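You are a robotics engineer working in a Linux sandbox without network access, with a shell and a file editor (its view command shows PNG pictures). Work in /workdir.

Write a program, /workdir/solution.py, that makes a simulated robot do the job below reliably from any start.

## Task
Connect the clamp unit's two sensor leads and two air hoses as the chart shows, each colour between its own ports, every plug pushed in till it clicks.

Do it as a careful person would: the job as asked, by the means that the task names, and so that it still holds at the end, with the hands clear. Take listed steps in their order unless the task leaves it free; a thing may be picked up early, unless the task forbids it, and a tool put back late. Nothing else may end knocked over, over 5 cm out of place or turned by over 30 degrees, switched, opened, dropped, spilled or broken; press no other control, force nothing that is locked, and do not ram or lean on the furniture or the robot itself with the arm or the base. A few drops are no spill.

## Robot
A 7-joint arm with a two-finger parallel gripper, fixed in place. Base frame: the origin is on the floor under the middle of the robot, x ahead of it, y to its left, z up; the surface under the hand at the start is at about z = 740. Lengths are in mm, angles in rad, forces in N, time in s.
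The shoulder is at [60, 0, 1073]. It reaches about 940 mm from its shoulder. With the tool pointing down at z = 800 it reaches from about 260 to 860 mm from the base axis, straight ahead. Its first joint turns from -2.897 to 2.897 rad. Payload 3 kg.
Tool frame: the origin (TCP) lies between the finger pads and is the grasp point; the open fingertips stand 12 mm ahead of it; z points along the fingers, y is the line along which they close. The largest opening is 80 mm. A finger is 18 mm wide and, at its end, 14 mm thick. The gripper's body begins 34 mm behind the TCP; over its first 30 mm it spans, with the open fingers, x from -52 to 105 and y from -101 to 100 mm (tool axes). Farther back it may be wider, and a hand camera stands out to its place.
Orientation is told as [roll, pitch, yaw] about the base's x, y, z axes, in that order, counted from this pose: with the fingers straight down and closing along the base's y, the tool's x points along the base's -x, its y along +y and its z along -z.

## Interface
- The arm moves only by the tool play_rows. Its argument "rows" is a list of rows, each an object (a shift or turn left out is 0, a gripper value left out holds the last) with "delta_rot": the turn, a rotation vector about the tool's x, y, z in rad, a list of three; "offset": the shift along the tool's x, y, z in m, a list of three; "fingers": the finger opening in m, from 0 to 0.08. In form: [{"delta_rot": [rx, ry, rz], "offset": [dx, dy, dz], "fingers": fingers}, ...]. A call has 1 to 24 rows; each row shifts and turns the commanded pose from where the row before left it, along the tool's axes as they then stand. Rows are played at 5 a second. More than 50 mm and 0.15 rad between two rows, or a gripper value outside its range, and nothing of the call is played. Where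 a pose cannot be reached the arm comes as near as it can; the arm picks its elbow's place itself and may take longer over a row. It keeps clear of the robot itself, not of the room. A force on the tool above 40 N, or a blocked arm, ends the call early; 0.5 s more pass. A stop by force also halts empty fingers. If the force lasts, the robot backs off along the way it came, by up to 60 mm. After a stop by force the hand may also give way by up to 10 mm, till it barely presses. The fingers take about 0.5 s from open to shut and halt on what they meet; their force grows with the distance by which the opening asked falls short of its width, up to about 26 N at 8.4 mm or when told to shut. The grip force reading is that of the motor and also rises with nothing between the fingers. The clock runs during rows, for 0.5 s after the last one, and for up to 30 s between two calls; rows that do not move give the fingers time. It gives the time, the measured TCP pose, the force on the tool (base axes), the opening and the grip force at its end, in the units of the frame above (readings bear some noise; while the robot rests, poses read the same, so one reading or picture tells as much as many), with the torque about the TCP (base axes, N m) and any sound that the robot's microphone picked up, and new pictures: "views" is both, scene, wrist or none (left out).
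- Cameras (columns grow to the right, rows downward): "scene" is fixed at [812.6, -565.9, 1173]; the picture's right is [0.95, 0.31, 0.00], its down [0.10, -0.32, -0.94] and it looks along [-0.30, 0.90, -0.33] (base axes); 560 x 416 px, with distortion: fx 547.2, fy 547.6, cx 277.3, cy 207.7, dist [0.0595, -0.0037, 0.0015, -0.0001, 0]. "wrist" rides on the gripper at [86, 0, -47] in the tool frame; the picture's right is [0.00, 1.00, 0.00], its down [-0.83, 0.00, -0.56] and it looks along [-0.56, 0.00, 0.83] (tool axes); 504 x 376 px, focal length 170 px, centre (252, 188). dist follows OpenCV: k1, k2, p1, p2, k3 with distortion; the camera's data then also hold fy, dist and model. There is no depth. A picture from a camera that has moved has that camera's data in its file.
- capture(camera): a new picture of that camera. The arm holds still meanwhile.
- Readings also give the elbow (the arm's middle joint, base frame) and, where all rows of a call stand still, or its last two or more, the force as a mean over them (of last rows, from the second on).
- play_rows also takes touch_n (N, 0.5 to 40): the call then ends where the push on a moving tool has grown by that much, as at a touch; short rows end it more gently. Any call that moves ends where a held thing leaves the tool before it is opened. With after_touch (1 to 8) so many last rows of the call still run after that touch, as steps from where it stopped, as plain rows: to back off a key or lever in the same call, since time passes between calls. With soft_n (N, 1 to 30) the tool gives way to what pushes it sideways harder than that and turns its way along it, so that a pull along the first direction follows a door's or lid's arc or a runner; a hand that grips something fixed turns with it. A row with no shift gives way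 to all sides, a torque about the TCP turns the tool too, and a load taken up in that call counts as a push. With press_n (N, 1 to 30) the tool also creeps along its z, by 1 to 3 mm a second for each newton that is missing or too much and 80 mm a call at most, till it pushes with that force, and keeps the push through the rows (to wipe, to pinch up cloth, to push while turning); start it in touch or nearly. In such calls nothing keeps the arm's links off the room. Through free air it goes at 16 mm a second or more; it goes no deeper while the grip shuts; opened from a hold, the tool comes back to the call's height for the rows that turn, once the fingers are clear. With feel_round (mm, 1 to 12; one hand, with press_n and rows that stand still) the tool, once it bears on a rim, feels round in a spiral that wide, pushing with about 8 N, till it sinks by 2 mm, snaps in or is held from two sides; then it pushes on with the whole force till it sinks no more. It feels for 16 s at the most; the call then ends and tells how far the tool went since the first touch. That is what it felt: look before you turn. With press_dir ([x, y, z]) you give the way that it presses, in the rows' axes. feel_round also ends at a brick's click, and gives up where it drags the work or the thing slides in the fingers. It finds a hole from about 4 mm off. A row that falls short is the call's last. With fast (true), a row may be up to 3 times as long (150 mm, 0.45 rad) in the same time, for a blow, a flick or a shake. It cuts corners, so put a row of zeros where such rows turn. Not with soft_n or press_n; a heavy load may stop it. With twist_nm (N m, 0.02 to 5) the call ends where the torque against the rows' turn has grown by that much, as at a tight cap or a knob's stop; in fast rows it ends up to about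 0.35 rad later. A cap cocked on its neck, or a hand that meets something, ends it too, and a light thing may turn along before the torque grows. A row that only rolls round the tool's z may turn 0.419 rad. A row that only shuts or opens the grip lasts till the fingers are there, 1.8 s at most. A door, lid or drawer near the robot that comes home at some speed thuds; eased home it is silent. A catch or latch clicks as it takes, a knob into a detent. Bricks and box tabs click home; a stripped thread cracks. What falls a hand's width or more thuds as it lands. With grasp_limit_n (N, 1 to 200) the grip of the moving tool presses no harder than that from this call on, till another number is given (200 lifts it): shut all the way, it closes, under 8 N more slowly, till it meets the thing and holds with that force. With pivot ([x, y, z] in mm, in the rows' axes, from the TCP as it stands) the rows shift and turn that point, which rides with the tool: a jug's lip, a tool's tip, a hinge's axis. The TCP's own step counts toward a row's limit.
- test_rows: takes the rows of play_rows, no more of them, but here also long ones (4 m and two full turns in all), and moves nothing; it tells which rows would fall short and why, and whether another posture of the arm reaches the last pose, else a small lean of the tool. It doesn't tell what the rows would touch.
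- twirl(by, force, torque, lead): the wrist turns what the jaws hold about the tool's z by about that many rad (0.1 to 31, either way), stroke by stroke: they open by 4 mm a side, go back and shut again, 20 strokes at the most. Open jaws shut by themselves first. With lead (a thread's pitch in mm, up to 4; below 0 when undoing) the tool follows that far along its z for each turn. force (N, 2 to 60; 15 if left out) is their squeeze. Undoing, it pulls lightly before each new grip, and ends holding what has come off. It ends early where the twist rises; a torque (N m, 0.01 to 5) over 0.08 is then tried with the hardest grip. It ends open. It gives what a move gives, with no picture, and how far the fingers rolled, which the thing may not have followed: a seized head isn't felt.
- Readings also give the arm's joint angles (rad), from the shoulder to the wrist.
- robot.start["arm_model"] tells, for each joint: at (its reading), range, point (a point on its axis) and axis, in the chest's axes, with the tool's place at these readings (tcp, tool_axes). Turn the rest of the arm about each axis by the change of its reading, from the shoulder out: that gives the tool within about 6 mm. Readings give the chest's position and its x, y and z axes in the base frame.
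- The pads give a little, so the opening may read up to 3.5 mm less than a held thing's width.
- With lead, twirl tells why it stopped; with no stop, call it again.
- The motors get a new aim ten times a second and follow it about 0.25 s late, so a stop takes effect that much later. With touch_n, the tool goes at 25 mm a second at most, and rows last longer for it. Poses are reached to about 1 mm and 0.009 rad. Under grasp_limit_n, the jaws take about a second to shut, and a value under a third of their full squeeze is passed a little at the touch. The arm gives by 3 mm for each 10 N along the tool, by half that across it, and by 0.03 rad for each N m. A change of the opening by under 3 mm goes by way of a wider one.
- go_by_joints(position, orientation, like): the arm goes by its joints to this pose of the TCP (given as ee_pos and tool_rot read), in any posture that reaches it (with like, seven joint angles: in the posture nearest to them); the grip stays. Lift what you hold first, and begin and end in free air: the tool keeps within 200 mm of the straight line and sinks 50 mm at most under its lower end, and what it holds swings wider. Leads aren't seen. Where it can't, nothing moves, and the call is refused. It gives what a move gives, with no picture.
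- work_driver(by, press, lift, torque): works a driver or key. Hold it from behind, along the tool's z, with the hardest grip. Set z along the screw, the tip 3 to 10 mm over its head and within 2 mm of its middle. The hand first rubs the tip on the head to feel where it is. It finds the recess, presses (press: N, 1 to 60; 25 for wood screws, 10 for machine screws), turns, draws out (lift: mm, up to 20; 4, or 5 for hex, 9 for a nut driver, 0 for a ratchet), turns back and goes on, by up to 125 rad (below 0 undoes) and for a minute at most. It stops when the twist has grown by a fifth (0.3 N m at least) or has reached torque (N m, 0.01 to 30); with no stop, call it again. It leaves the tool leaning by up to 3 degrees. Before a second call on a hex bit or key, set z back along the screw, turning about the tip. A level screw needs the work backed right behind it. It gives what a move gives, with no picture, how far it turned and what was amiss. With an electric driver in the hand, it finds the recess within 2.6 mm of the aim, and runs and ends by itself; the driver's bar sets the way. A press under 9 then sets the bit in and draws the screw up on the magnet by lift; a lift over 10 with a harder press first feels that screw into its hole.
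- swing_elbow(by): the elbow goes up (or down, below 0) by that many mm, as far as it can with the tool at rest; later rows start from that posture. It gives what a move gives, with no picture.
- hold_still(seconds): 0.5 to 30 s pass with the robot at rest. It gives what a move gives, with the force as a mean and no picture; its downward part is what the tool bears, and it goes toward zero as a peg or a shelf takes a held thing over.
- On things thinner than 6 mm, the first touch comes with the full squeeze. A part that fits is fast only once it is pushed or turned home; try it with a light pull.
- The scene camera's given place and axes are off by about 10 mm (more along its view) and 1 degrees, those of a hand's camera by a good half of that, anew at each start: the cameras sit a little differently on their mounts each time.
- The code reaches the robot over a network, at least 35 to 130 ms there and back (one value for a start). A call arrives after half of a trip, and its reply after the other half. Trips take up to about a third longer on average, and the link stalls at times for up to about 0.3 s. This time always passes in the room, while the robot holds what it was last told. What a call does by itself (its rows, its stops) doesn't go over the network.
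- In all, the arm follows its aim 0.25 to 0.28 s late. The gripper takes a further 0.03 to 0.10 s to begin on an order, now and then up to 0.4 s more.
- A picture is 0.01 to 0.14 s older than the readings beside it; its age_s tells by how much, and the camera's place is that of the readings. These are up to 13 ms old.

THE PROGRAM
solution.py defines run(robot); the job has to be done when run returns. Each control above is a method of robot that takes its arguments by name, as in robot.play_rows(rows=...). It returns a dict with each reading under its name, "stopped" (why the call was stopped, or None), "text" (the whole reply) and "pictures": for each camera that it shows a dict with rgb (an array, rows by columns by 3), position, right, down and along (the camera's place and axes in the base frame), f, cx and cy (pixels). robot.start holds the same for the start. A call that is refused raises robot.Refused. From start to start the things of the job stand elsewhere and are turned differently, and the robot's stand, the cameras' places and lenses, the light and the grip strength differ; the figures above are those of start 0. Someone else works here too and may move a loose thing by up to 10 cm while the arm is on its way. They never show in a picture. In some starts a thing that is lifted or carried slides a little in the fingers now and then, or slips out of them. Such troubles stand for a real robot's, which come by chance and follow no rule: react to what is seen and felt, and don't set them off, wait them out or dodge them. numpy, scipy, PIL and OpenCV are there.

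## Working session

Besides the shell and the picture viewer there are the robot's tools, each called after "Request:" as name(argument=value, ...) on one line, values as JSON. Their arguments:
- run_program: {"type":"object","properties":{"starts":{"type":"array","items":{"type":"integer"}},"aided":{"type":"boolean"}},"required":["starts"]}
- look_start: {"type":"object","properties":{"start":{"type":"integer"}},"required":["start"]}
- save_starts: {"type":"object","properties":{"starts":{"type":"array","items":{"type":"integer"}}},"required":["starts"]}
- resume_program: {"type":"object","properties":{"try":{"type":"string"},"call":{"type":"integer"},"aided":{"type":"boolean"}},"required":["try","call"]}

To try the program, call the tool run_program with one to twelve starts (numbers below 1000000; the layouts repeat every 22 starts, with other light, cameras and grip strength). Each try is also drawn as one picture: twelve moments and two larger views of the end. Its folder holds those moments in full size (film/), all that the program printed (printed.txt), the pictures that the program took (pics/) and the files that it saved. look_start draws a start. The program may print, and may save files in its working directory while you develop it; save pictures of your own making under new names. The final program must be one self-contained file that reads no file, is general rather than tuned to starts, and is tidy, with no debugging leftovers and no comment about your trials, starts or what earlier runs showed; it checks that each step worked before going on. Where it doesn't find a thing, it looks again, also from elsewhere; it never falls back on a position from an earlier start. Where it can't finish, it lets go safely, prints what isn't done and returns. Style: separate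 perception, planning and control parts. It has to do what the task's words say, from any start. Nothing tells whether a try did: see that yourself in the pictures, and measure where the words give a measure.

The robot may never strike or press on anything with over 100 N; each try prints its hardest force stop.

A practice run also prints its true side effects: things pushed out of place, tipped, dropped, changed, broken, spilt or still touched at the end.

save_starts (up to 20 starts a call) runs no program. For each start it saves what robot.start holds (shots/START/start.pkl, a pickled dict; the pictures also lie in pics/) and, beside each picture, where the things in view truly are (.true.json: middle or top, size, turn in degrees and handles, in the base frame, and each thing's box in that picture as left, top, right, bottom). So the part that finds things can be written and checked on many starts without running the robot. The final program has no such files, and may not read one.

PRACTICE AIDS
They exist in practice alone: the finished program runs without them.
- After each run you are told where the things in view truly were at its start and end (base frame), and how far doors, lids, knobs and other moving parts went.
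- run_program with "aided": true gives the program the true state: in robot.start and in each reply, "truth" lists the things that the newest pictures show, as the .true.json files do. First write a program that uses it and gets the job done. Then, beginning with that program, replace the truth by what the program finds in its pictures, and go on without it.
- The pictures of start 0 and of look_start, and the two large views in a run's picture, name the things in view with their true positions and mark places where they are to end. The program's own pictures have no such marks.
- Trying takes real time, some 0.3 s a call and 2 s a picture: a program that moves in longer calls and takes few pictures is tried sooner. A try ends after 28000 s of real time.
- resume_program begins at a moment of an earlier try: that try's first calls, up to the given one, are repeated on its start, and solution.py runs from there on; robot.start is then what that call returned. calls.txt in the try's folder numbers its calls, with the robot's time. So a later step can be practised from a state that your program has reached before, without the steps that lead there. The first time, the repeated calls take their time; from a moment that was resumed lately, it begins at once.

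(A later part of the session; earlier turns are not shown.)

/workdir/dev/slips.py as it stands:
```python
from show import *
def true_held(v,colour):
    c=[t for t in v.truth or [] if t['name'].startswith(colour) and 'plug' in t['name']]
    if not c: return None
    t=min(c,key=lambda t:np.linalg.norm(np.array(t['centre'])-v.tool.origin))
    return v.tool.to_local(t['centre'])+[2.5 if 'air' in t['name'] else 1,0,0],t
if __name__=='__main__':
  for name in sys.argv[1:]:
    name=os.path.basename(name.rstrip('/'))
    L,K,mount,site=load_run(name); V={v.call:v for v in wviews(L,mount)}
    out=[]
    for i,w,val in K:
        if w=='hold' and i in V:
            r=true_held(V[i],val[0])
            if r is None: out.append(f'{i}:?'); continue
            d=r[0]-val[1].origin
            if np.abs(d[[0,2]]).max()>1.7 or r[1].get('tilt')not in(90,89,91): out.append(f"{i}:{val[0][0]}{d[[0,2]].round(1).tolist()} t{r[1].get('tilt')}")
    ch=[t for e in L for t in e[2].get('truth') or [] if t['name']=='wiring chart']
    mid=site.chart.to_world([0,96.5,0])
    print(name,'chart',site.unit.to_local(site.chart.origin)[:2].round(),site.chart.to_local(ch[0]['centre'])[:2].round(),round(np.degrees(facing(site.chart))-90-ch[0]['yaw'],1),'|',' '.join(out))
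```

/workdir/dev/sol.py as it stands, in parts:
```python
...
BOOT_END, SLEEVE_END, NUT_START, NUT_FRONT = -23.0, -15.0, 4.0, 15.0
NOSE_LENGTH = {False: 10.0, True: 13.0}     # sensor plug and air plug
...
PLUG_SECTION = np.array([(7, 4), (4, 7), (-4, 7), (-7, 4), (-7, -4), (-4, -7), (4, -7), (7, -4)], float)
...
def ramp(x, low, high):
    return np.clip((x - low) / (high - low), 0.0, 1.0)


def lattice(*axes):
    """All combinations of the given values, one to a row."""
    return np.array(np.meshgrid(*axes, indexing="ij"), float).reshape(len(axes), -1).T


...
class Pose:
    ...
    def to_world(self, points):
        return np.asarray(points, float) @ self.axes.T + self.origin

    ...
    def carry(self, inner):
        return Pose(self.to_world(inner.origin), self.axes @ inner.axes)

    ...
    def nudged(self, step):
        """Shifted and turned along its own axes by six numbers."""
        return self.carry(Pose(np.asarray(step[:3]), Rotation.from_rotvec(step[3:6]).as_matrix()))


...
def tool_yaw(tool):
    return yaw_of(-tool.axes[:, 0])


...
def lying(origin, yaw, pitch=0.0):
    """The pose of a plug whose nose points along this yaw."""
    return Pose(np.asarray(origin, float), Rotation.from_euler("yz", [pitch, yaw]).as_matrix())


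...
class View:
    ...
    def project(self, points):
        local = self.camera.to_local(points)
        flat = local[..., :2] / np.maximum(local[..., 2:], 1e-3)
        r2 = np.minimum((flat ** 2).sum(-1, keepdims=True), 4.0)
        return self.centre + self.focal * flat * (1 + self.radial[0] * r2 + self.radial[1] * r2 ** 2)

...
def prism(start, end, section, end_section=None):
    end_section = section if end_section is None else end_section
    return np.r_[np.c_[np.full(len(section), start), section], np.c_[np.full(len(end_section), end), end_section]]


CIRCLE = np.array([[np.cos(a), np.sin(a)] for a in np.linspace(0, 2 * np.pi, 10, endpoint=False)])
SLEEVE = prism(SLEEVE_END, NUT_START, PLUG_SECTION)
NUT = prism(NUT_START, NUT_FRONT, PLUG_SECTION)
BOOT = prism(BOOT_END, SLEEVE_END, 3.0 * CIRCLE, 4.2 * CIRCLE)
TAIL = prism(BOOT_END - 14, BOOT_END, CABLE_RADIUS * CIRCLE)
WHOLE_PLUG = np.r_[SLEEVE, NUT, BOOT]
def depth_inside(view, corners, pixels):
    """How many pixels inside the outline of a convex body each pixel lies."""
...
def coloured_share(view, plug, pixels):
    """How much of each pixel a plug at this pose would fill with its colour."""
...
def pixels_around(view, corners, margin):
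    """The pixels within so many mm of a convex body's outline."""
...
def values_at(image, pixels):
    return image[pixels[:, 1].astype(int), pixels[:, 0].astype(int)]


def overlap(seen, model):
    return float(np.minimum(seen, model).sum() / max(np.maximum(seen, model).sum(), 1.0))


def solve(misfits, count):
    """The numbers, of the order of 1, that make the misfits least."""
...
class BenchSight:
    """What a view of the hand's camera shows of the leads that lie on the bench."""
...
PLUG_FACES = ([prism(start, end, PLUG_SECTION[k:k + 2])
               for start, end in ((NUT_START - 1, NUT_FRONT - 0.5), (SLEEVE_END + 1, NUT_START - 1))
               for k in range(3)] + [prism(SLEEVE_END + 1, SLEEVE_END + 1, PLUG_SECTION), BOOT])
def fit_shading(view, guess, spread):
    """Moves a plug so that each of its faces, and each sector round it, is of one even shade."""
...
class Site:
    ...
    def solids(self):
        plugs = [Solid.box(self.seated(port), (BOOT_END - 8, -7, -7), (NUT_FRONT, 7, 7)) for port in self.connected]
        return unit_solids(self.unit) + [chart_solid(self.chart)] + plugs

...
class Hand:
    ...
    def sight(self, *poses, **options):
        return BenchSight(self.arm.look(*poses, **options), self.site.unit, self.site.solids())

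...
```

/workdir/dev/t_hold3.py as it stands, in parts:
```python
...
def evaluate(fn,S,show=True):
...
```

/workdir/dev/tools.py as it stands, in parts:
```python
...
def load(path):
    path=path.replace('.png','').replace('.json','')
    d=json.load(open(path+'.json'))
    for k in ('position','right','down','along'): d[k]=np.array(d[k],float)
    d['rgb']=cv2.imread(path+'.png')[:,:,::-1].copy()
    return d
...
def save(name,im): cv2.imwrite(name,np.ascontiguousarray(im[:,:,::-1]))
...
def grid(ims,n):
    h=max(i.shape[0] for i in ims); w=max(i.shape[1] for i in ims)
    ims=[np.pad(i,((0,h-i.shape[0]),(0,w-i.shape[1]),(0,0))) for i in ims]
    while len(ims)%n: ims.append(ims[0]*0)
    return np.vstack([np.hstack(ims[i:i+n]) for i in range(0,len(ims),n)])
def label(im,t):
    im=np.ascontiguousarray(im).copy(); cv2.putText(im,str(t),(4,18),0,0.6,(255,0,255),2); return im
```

```bash
cd /workdir/dev && cat > t_hold4.py <<'E'
from t_hold3 import *
S=[s for s in pickle.load(open('/tmp/holds.pkl','rb')) if s[-1]]
def nominal(s):
    # guess without the bench correction
    name,i,v,c,held,tr,t,site,ins=s
    return s
def outline3(view,pixels,seen,guess,sp):
    def pose(x): return guess.nudged([sp[0]*x[0],0.5*x[3],sp[1]*x[1],0,sp[2]*x[2],0])
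    def mis(x): return np.r_[2*(coloured_share(view,pose(x),pixels)-seen),x]
    return pose(solve(mis,4))
def v1(sight,colour,guess,pen=0.05,iters=2,sp=(2,0.5,1.5,0.05),outline=None):
    view=sight.view
    pixels=pixels_around(view,guess.to_world(WHOLE_PLUG),8)
    seen=ramp(values_at(sight.strength[colour],pixels),0.5,1.5)
    def score(st):
        return overlap(seen,coloured_share(view,guess.nudged([st[0],0,st[1],0,st[2],0]),pixels))-0.006*abs(st[1])-0.002*abs(st[0])-pen*abs(st[2])
    st=max(lattice(np.arange(-9,13,1.5),(-6,-3,0,3),np.arange(-.42,.43,.14)),key=score)
    plug=guess.nudged([st[0],0,st[1],0,st[2],0])
    if outline: plug=outline3(view,pixels,seen,plug,outline)
    for _ in range(iters): plug=fit_shading(view,plug,np.array(sp))
    pixels=pixels_around(view,plug.to_world(WHOLE_PLUG),1)
    seen=ramp(values_at(sight.strength[colour],pixels),0.5,1.5)
    return plug,overlap(seen,coloured_share(view,plug,pixels))
from functools import partial
if __name__=='__main__':
  import warnings; warnings.simplefilter('ignore')
  for kw in eval(sys.argv[1]):
    print(kw); evaluate(partial(v1,**kw),S)
E
OMP_NUM_THREADS=1 OPENBLAS_NUM_THREADS=1 python3 t_hold4.py "[{},{'iters':0,'outline':(3,2,.15)},{'sp':(3,.5,2,.15)}]" | grep -v ^bench
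```

```text
{}
time 1.17 cols: x y z tip truetip q nose believed_nose
insert 144 [ 0.33  0.36 -0.33 -1.18 -0.05  0.92 -0.18 -0.04] [1.   0.37 0.67 1.66 3.63 0.02 0.8  1.54] |nose|>1.5: 4 >2.5: 3
010_start16 100 blue [ 3.2  0.3 -2.3 -5.4  8.   0.9 -0.3 -0. ]
011_start11 34 green [ 2.1  0.3 -0.8 -9.2  9.   0.9 -3.1  2.2]
011_start2 126 red [ 1.4  0.7  0.9 -8.7 11.   0.9 -4.1 -4.8]
011_start2 131 red [ 1.1  0.2  0.9 -9.  11.   0.9 -4.3 -5.1]
011_start2 168 red [-7.4 -0.3  3.4  5.3 -2.   0.8 -1.1 -0.8]
{'iters': 0, 'outline': (3, 2, 0.15)}
time 0.94 cols: x y z tip truetip q nose believed_nose
insert 144 [-0.6   0.4   0.33 -1.84 -0.05  0.93 -1.2  -0.04] [1.82 0.4  1.15 3.26 3.63 0.02 1.53 1.54] |nose|>1.5: 59 >2.5: 23
010_start10 141 red [-0.4 -0.2  0.5 -3.5 -2.   0.9 -2.1  0.8]
010_start13 91 red [-2.1  0.2  1.2 -1.6 -5.   0.9 -2.2  2.5]
010_start13 109 red [-0.6  1.2  0.8 -2.4 -6.   0.9 -2.   2.9]
010_start13 138 blue [ 1.2  0.4 -1.2 -4.6  0.   0.9 -1.5 -0.8]
010_start16 55 yellow [ 1.4  0.3 -1.7 -5.   5.   0.9 -0.4 -1.8]
010_start16 118 blue [ 2.1  0.3 -1.1 -5.3 -2.   0.9 -1.4  0.9]
010_start16 173 red [ 0.1 -0.1  0.8 -8.7  1.   0.9 -4.8 -1.8]
010_start16 203 red [-1.4  0.5  1.  -1.9 -3.   0.9 -2.   1.4]
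010_start18 119 red [ 0.5  0.4  0.6 -3.1  0.   0.9 -2.2 -1.5]
010_start18 175 blue [ 2.9  0.2 -1.  -6.8  0.   1.  -2.3 -0.1]
010_start4 124 blue [ 2.7  0.8 -1.5 -4.7  1.   0.9 -0.8 -0.7]
010_start5 35 green [-2.7  0.4  1.6  4.6  0.   0.9  0.5 -0.5]
010_start5 80 yellow [-0.9  0.7  0.1  4.8  0.   0.9  2.  -0.1]
010_start5 189 red [-5.2  0.1  3.5  5.9 -3.   0.9 -0.8  0.2]
010_start8 119 blue [ 2.2  0.7 -0.4 -5.4 -1.   0.9 -2.3  0. ]
010_start8 173 red [-2.8  0.8  1.7 -0.7 -5.   0.9 -2.3  1.5]
010_start8 190 red [-2.2  1.   1.2 -3.6 -3.   0.9 -3.1  1.7]
010_start9 67 yellow [-1.   0.1 -0.1 13.3 -1.   0.9  5.8  0.3]
011_start11 34 green [-4.3  0.6  3.  -2.   9.   1.  -3.7  2.2]
011_start11 141 blue [-1.2  0.6  1.7 -5.8  3.   0.9 -4.4 -1.6]
011_start11 158 red [-1.   0.5  1.8 -2.1 -4.   0.9 -2.9  1.2]
011_start11 175 red [-2.2  0.2  1.5 -2.5 -4.   0.9 -2.9  1.5]
011_start12 102 blue [ 0.8 -0.1 -0.  -6.1  1.   0.9 -2.9 -0.1]
011_start12 129 blue [ 1.9  1.  -0.6 -5.5  1.   0.9 -2.1 -0.5]
011_start14 35 green [-1.3  0.8  1.1 -3.   3.   0.9 -2.4 -2.4]
011_start14 82 yellow [ 1.5 -0.1 -1.4 -5.   3.   0.9 -1.  -1.2]
011_start14 142 blue [ 1.5  0.5  0.1 -5.8  1.   0.9 -2.8 -1. ]
011_start14 159 red [-4.6  0.5  3.4  6.2 -5.   0.9 -0.8  1.2]
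011_start15 94 yellow [-2.   0.5  1.2 -3.4  0.   0.9 -2.6 -1.2]
011_start17 23 yellow [ 1.9 -0.2 -0.7  3.6 -1.   0.9  2.2  0. ]
011_start17 135 red [ 0.7 -0.3  0.3 -5.3  1.   0.9 -2.8 -0.6]
011_start19 102 blue [-1.8  0.1  2.3 -5.2 10.   0.9 -4.4 -4.3]
011_start19 143 blue [-0.3  1.   0.3 -3.8 -7.   0.9 -2.2  3.1]
011_start19 160 red [-1.8 -0.4  2.4 -6.8  0.   0.9 -5.6 -0.7]
011_start19 178 red [-2.4 -0.5  2.  -0.6 -7.   0.9 -2.5  3.1]
011_start2 39 green [-3.5  0.8  1.3  4.7  0.   0.9  1.1 -0.1]
011_start2 55 yellow [ 2.6 -0.  -1.7  3.1  7.   0.9  3.2 -2.2]
011_start2 121 red [-1.4  0.3  2.  -4.8 18.   0.9 -3.4 -7.1]
011_start2 126 red [-1.1  0.8  2.5 -7.3 11.   0.9 -5.4 -4.8]
011_start2 131 red [-1.3  0.3  2.5 -7.9 11.   0.9 -5.6 -5.1]
011_start2 151 red [ 0.3  0.3  1.2 -3.6 -5.   0.9 -2.8  1.4]
011_start3 39 yellow [  5.3   0.3  -3.1 -12.    1.    0.9  -2.1  -1.6]
011_start3 129 blue [ 2.2  0.8 -0.9 -8.   3.   0.9 -2.8 -0.7]
011_start6 24 yellow [-0.   1.   0.1 -4.6  1.   0.9 -2.1 -0.8]
011_start6 40 yellow [ 0.7  0.6 -0.8 -7.4  0.   0.9 -2.4 -0.3]
011_start6 74 green [-2.1  0.3  0.9 -3.8  3.   1.  -2.5 -0.5]
011_start6 92 blue [ 1.6  0.3 -1.7 -7.4  0.   0.9 -1.8 -0.2]
011_start6 108 blue [-0.8  1.1  1.  -2.  -8.   0.9 -2.1  3.8]
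011_start6 137 red [ 0.3  0.5  0.5 -4.1 -6.   0.9 -2.5  2.4]
011_start7 22 green [-6.1  0.5  3.   5.   0.   0.9 -0.7 -0.2]
011_start7 96 yellow [ 0.5  0.2 -0.6 -4.7  1.   0.9 -1.4 -0.5]
011_start7 147 red [-2.2  0.   2.  -1.8 -4.   0.9 -3.   1.3]
011_start7 164 red [-3.4  0.2  2.5 -2.  -2.   0.9 -3.6  0.3]
{'sp': (3, 0.5, 2, 0.15)}
time 1.11 cols: x y z tip truetip q nose believed_nose
insert 144 [ 0.34  0.36 -0.34 -1.22 -0.05  0.92 -0.18 -0.04] [1.   0.37 0.67 1.66 3.63 0.02 0.81 1.54] |nose|>1.5: 4 >2.5: 3
010_start16 100 blue [ 3.1  0.3 -2.2 -5.4  8.   0.9 -0.4 -0. ]
011_start11 34 green [ 2.1  0.3 -0.8 -9.3  9.   0.9 -3.1  2.2]
011_start2 126 red [ 1.2  0.7  0.9 -8.7 11.   0.9 -4.1 -4.8]
011_start2 131 red [ 1.1  0.2  0.9 -9.1 11.   0.9 -4.3 -5.1]
```

```bash
cd /workdir/dev && cat > t_hold5.py <<'E'
from t_hold4 import *
def truthpose(s):
    name,i,v,c,held,tr,t,site,ins=s
    return lying(v.tool.to_world(tr),tool_yaw(v.tool),-np.radians(t['tilt']-90))
def overlay(s,poses,k=7):
    v=s[2]; x0,y0,x1,y1=222,215,282,335
    im=cv2.resize(u8(v.rgb[y0:y1,x0:x1]*1.5),None,fx=k,fy=k,interpolation=cv2.INTER_CUBIC)
    out=[label(im.copy(),s[1])]
    for p in poses:
        m=im.copy()
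        for f in PLUG_FACES+[prism(15,28 if s[3] in('red','blue') else 25,CIRCLE*(3.5 if s[3] in('red','blue') else 2.5))]:
            q=((v.project(p.to_world(f))-[x0,y0]+0.5)*k-0.5).astype(np.float32)
            cv2.polylines(m,[cv2.convexHull(q).round().astype(np.int32)],True,(255,255,255),1)
        out.append(m)
    return out
if __name__=='__main__':
  ims=[]
  for s in S:
    if (s[0],s[1]) in [('011_start2',126),('011_start11',34)]:
        p,q=v1(BenchSight(s[2],s[7].unit,s[7].solids()),s[3],s[2].tool.carry(s[4]))
        ims+=overlay(s,[p,truthpose(s)],4)
  save('v/a.png',grid(ims,6))
E
python3 t_hold5.py
```

```text
(no output)
```

View /workdir/dev/v/a.png

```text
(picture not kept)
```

```bash
cd /workdir/dev && cat > t_hold6.py <<'E'
from t_hold4 import *
def make_faces(air,bevel=1.3,nose=True,split=True,join=3.2,front=14.3):
    F=[]
    if nose: F.append(prism(NUT_FRONT,NUT_FRONT+NOSE_LENGTH[air]-1,CIRCLE*(3.5 if air else 2.5)))
    r=SLEEVE_END+bevel
    F+=[prism(a,b,PLUG_SECTION[k:k+2]) for a,b in ((join,front),(r,join)) for k in range(3)]
    if bevel:
        F.append(prism(r,r,PLUG_SECTION))
        F.append(prism(SLEEVE_END,SLEEVE_END,PLUG_SECTION*(1-bevel/7)))
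    else: F.append(prism(SLEEVE_END+1,SLEEVE_END+1,PLUG_SECTION))
    F.append(BOOT)
    return F
def fit2(view,guess,starts,faces,spread,margin=2.0,grad=True):
    def pose(x): return guess.nudged([*x[:3]*spread[:3],0,x[3]*spread[3],0])
    def misfits(x):
        layers=sectors
        for face in faces:
            cover=ramp(depth_inside(view,pose(x).to_world(face),pixels),-1,1)[:,None]
            layers=np.c_[layers*(1-cover),cover]
        if grad: layers=np.c_[layers,layers[:,-6:-3]*down[:,None]/15]
        shades=np.linalg.solve(layers.T@layers+0.01*np.eye(layers.shape[1]),layers.T@seen)
        return np.r_[8*(layers@shades-seen).ravel(),x]
    pixels=pixels_around(view,guess.to_world(np.r_[SLEEVE,NUT]),margin)
    pixels=pixels[depth_inside(view,guess.to_world(TAIL*[1,1.6,1.6]),pixels)<0]
    seen=values_at(view.rgb,pixels); seen=seen/max(np.percentile(seen.max(1),80),1.0)
    across,down=(pixels-view.project(guess.to_world([-5,0,0]))).T
    sectors=np.eye(10)[np.round(np.arctan2(across,down)*10/(2*np.pi)).astype(int)%10]
    res=[]
    for st in starts:
        x0=np.array([0,0,0,st/spread[3]]); x=x0+solve(lambda x:misfits(x+x0),4)
        res.append((np.sqrt(1+misfits(x)**2).sum(),tuple(x)))
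    return pose(np.array(min(res)[1]))
def v2(sight,colour,guess,starts=(0,),second=(0,),sp=(3,.5,2,.15),margin=1.5,grad=False,**fk):
    view=sight.view
    pixels=pixels_around(view,guess.to_world(WHOLE_PLUG),8)
    seen=ramp(values_at(sight.strength[colour],pixels),0.5,1.5)
    def score(st):
        return overlap(seen,coloured_share(view,guess.nudged([st[0],0,st[1],0,st[2],0]),pixels))-0.006*abs(st[1])-0.002*abs(st[0])-0.05*abs(st[2])
    st=max(lattice(np.arange(-9,13,1.5),(-6,-3,0,3),np.arange(-.42,.43,.21)),key=score)
    plug=guess.nudged([st[0],0,st[1],0,st[2],0])
    F=make_faces(colour in('red','blue'),**fk)
    for s in (starts,second): plug=fit2(view,plug,s,F,np.array(sp),margin,grad)
    pixels=pixels_around(view,plug.to_world(WHOLE_PLUG),1)
    seen=ramp(values_at(sight.strength[colour],pixels),0.5,1.5)
    return plug,overlap(seen,coloured_share(view,plug,pixels))
if __name__=='__main__':
  import warnings; warnings.simplefilter('ignore')
  S=[s for i,s in enumerate(S) if i%3==0 or abs(s[6]['tilt']-90)>=7]
  for kw in eval(sys.argv[1]):
    E=evaluate(partial(v2,**kw),S,False); print('   ^',kw,'worst nose',np.sort(abs(E[:,6]))[-4:].round(1),'worst x',np.sort(abs(E[:,0]))[-3:].round(1))
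E
OMP_NUM_THREADS=1 OPENBLAS_NUM_THREADS=1 python3 t_hold6.py "[{'nose':False},{'nose':False,'grad':True},{'grad':True,'margin':2.5},{'nose':False,'grad':True,'second':(-.15,0,.15),'margin':2.5},{'nose':False,'second':(-.15,0,.15),'margin':2.5}]" | grep -v -E "^bench|^time"
```

```text
insert 55 [ 0.72  0.38 -0.36 -1.23  0.45  0.91 -0.16 -0.02] [0.8  0.38 0.63 2.83 5.17 0.02 1.42 2.14] |nose|>1.5: 6 >2.5: 5
   ^ {'nose': False} worst nose [3.4 5.  5.1 5.1] worst x [2.  2.8 3.3]
insert 55 [ 0.55  0.37 -0.29 -0.1   0.45  0.91  0.3  -0.02] [0.87 0.38 0.67 1.74 5.17 0.02 0.55 2.14] |nose|>1.5: 1 >2.5: 0
   ^ {'nose': False, 'grad': True} worst nose [1.1 1.3 1.3 2.1] worst x [2.4 2.6 2.9]
insert 55 [ 0.69  0.37 -0.32 -0.27  0.45  0.91  0.25 -0.02] [0.94 0.38 0.67 2.45 5.17 0.02 0.85 2.14] |nose|>1.5: 3 >2.5: 1
   ^ {'grad': True, 'margin': 2.5} worst nose [1.1 1.9 2.1 4.7] worst x [2.6 3.2 3.7]
insert 55 [ 0.64  0.38 -0.35  0.36  0.45  0.91  0.57 -0.02] [0.64 0.37 0.51 1.73 5.17 0.02 0.73 2.14] |nose|>1.5: 5 >2.5: 3
   ^ {'nose': False, 'grad': True, 'second': (-0.15, 0, 0.15), 'margin': 2.5} worst nose [1.6 2.8 2.9 3.2] worst x [1.4 2.1 2.2]
insert 55 [ 0.8   0.38 -0.44 -0.43  0.45  0.91  0.3  -0.02] [0.69 0.37 0.49 1.56 5.17 0.02 0.67 2.14] |nose|>1.5: 2 >2.5: 1
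   ^ {'nose': False, 'second': (-0.15, 0, 0.15), 'margin': 2.5} worst nose [1.1 1.3 1.8 3.5] worst x [2.1 2.5 2.8]
```

```bash
cd /workdir/dev && sed -i 's/  S=\[s for i,s in enumerate(S) if i%3==0.*/  pass/' t_hold6.py && OMP_NUM_THREADS=1 OPENBLAS_NUM_THREADS=1 python3 t_hold6.py "[{'nose':False,'grad':True},{'nose':False,'grad':True,'bevel':0.9},{'nose':False,'grad':True,'join':3.6,'front':14.6},{'nose':False,'grad':True,'bevel':0.9,'sp':(2,.5,1.5,.08)}]" | grep -v -E "^bench"
```

```text
time 1.01 cols: x y z tip truetip q nose believed_nose
insert 144 [ 0.4   0.35 -0.26 -0.02 -0.05  0.91  0.27 -0.04] [1.07 0.37 0.69 1.87 3.63 0.02 0.8  1.54] |nose|>1.5: 8 >2.5: 2
   ^ {'nose': False, 'grad': True} worst nose [1.9 2.1 2.7 5.3] worst x [3.4 3.4 5.9]
time 1.02 cols: x y z tip truetip q nose believed_nose
insert 144 [-0.28  0.35  0.07  0.1  -0.05  0.91 -0.01 -0.04] [1.03 0.37 0.67 1.7  3.63 0.02 0.78 1.54] |nose|>1.5: 6 >2.5: 2
   ^ {'nose': False, 'grad': True, 'bevel': 0.9} worst nose [1.9 2.4 2.7 4.9] worst x [3.3 3.8 7.1]
time 1.02 cols: x y z tip truetip q nose believed_nose
insert 144 [ 0.32  0.35 -0.08 -0.37 -0.05  0.91 -0.07 -0.04] [1.07 0.37 0.71 1.95 3.63 0.02 0.84 1.54] |nose|>1.5: 7 >2.5: 4
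   ^ {'nose': False, 'grad': True, 'join': 3.6, 'front': 14.6} worst nose [2.9 3.  3.4 4.8] worst x [3.2 3.4 6.2]
time 1.11 cols: x y z tip truetip q nose believed_nose
insert 144 [-0.27  0.35  0.07  0.09 -0.05  0.91 -0.01 -0.04] [1.02 0.37 0.66 1.69 3.63 0.02 0.78 1.54] |nose|>1.5: 6 >2.5: 2
   ^ {'nose': False, 'grad': True, 'bevel': 0.9, 'sp': (2, 0.5, 1.5, 0.08)} worst nose [1.9 2.4 2.6 4.9] worst x [3.5 3.8 7. ]
```

```bash
cd /workdir/dev && OMP_NUM_THREADS=1 OPENBLAS_NUM_THREADS=1 python3 t_hold6.py "[{'nose':False,'grad':True,'bevel':1.0,'starts':(-.14,0,.14)},{'nose':False,'grad':True,'bevel':1.0,'second':(-.14,0,.14)}]" | grep -v -E "^bench"
```

```text
time 1.84 cols: x y z tip truetip q nose believed_nose
insert 144 [-0.14  0.36  0.01  0.16 -0.05  0.91  0.08 -0.04] [1.01 0.37 0.65 0.91 3.63 0.02 0.58 1.54] |nose|>1.5: 1 >2.5: 0
   ^ {'nose': False, 'grad': True, 'bevel': 1.0, 'starts': (-0.14, 0, 0.14)} worst nose [1.2 1.2 1.4 1.6] worst x [3.7 3.7 6.7]
time 1.77 cols: x y z tip truetip q nose believed_nose
insert 144 [-0.12  0.36 -0.02  0.16 -0.05  0.91  0.11 -0.04] [0.98 0.37 0.64 1.03 3.63 0.02 0.6  1.54] |nose|>1.5: 2 >2.5: 0
   ^ {'nose': False, 'grad': True, 'bevel': 1.0, 'second': (-0.14, 0, 0.14)} worst nose [1.2 1.4 1.6 2.5] worst x [3.5 3.7 6.7]
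```

```bash
cd /workdir/dev && python3 show.py c 011_start7 31 40; python3 show.py c 010_start16 127 134; python3 show.py p 011_start7 "[30,32,34,42]" 2 1.2; cp v/a.png v/b.png; python3 show.py p 010_start16 "[126,128,138,140]" 2 1.2
```

```text
31 ['hover', 'take'] {} 6 [-99.7 -48.4  44.5] F [0.6 0.2 0. ] 24.0  
32 ['hover', 'take'] {'touch_n': 6} 4 [-100.7  -47.8   -6.8] F [-0.2 -0.2 -0.1] 24.0  
33 ['hover', 'take'] {} 11 [-101.5  -49.    44.7] F [-0.5  0.4  0.1] 24.0  
34 ['hover', 'take'] {'touch_n': 6} 4 [-99.8 -49.2  -7.3] F [ 0.8 -0.2 -0.4] 24.0  
35 ['descend', 'grip'] {'touch_n': 6} 1 [-100.7  -48.4  -11.5] F [ 0.2  0.2 -0.1] 24.0  
36 ['descend', 'grip'] {'touch_n': 4} 6 [-100.2  -49.   -27.9] F [ 0.6 -0.1  0.2] 24.0  stopped in row 6: the force on the tool changed by as much a
37 ['descend', 'grip'] {} 1 [-100.3  -48.7  -26.6] F [-0.2  0.8  0.5] 24.0  
38 ['set_fingers', 'let_go'] {} 4 [-100.4  -48.7  -26.6] F [ 0.1  0.7 -0.2] 31.8  
39 ['let_go', '<module>'] {} 2 [-100.9  -48.9    3.1] F [0.  0.  0.5] 31.8  
40 ['set_fingers', 'let_go'] {} 4 [-100.9  -48.9    3. ] F [ 0.6 -0.  -0.6] 24.1  
127 ['hover', 'drag'] {} 9 [ 378.  -114.1   45.3] F [-0.   0.1  0.6] 24.5  
128 ['hover', 'drag'] {'touch_n': 6} 4 [ 378.3 -113.9   -8.3] F [ 0.6  0.  -0.4] 24.5  
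129 ['descend', 'drag'] {'touch_n': 6} 1 [ 378.  -113.6  -12.6] F [-0.1  0.6 -0.5] 24.5  
130 ['descend', 'drag'] {'touch_n': 4} 6 [ 378.5 -115.7  -30.6] F [-0.3  1.1  1.7] 24.6  
131 ['descend', 'drag'] {'touch_n': 4} 4 [ 378.4 -113.6  -34.6] F [-0.8  0.4  1.9] 24.6  stopped in row 4: the force on the tool changed by as much a
132 ['descend', 'drag'] {} 1 [ 378.3 -113.6  -34.1] F [ 1.  -0.1  0.5] 24.6  
133 ['set_fingers', 'drag'] {} 4 [ 378.  -112.9  -33.4] F [-2.1  2.   2.2] 0.0  
134 ['set_fingers', 'let_go'] {} 4 [ 378.5 -114.1  -34.1] F [ 0.8  0.2 -0.2] 23.9  
```

View /workdir/dev/v/b.png

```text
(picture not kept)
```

View /workdir/dev/v/a.png

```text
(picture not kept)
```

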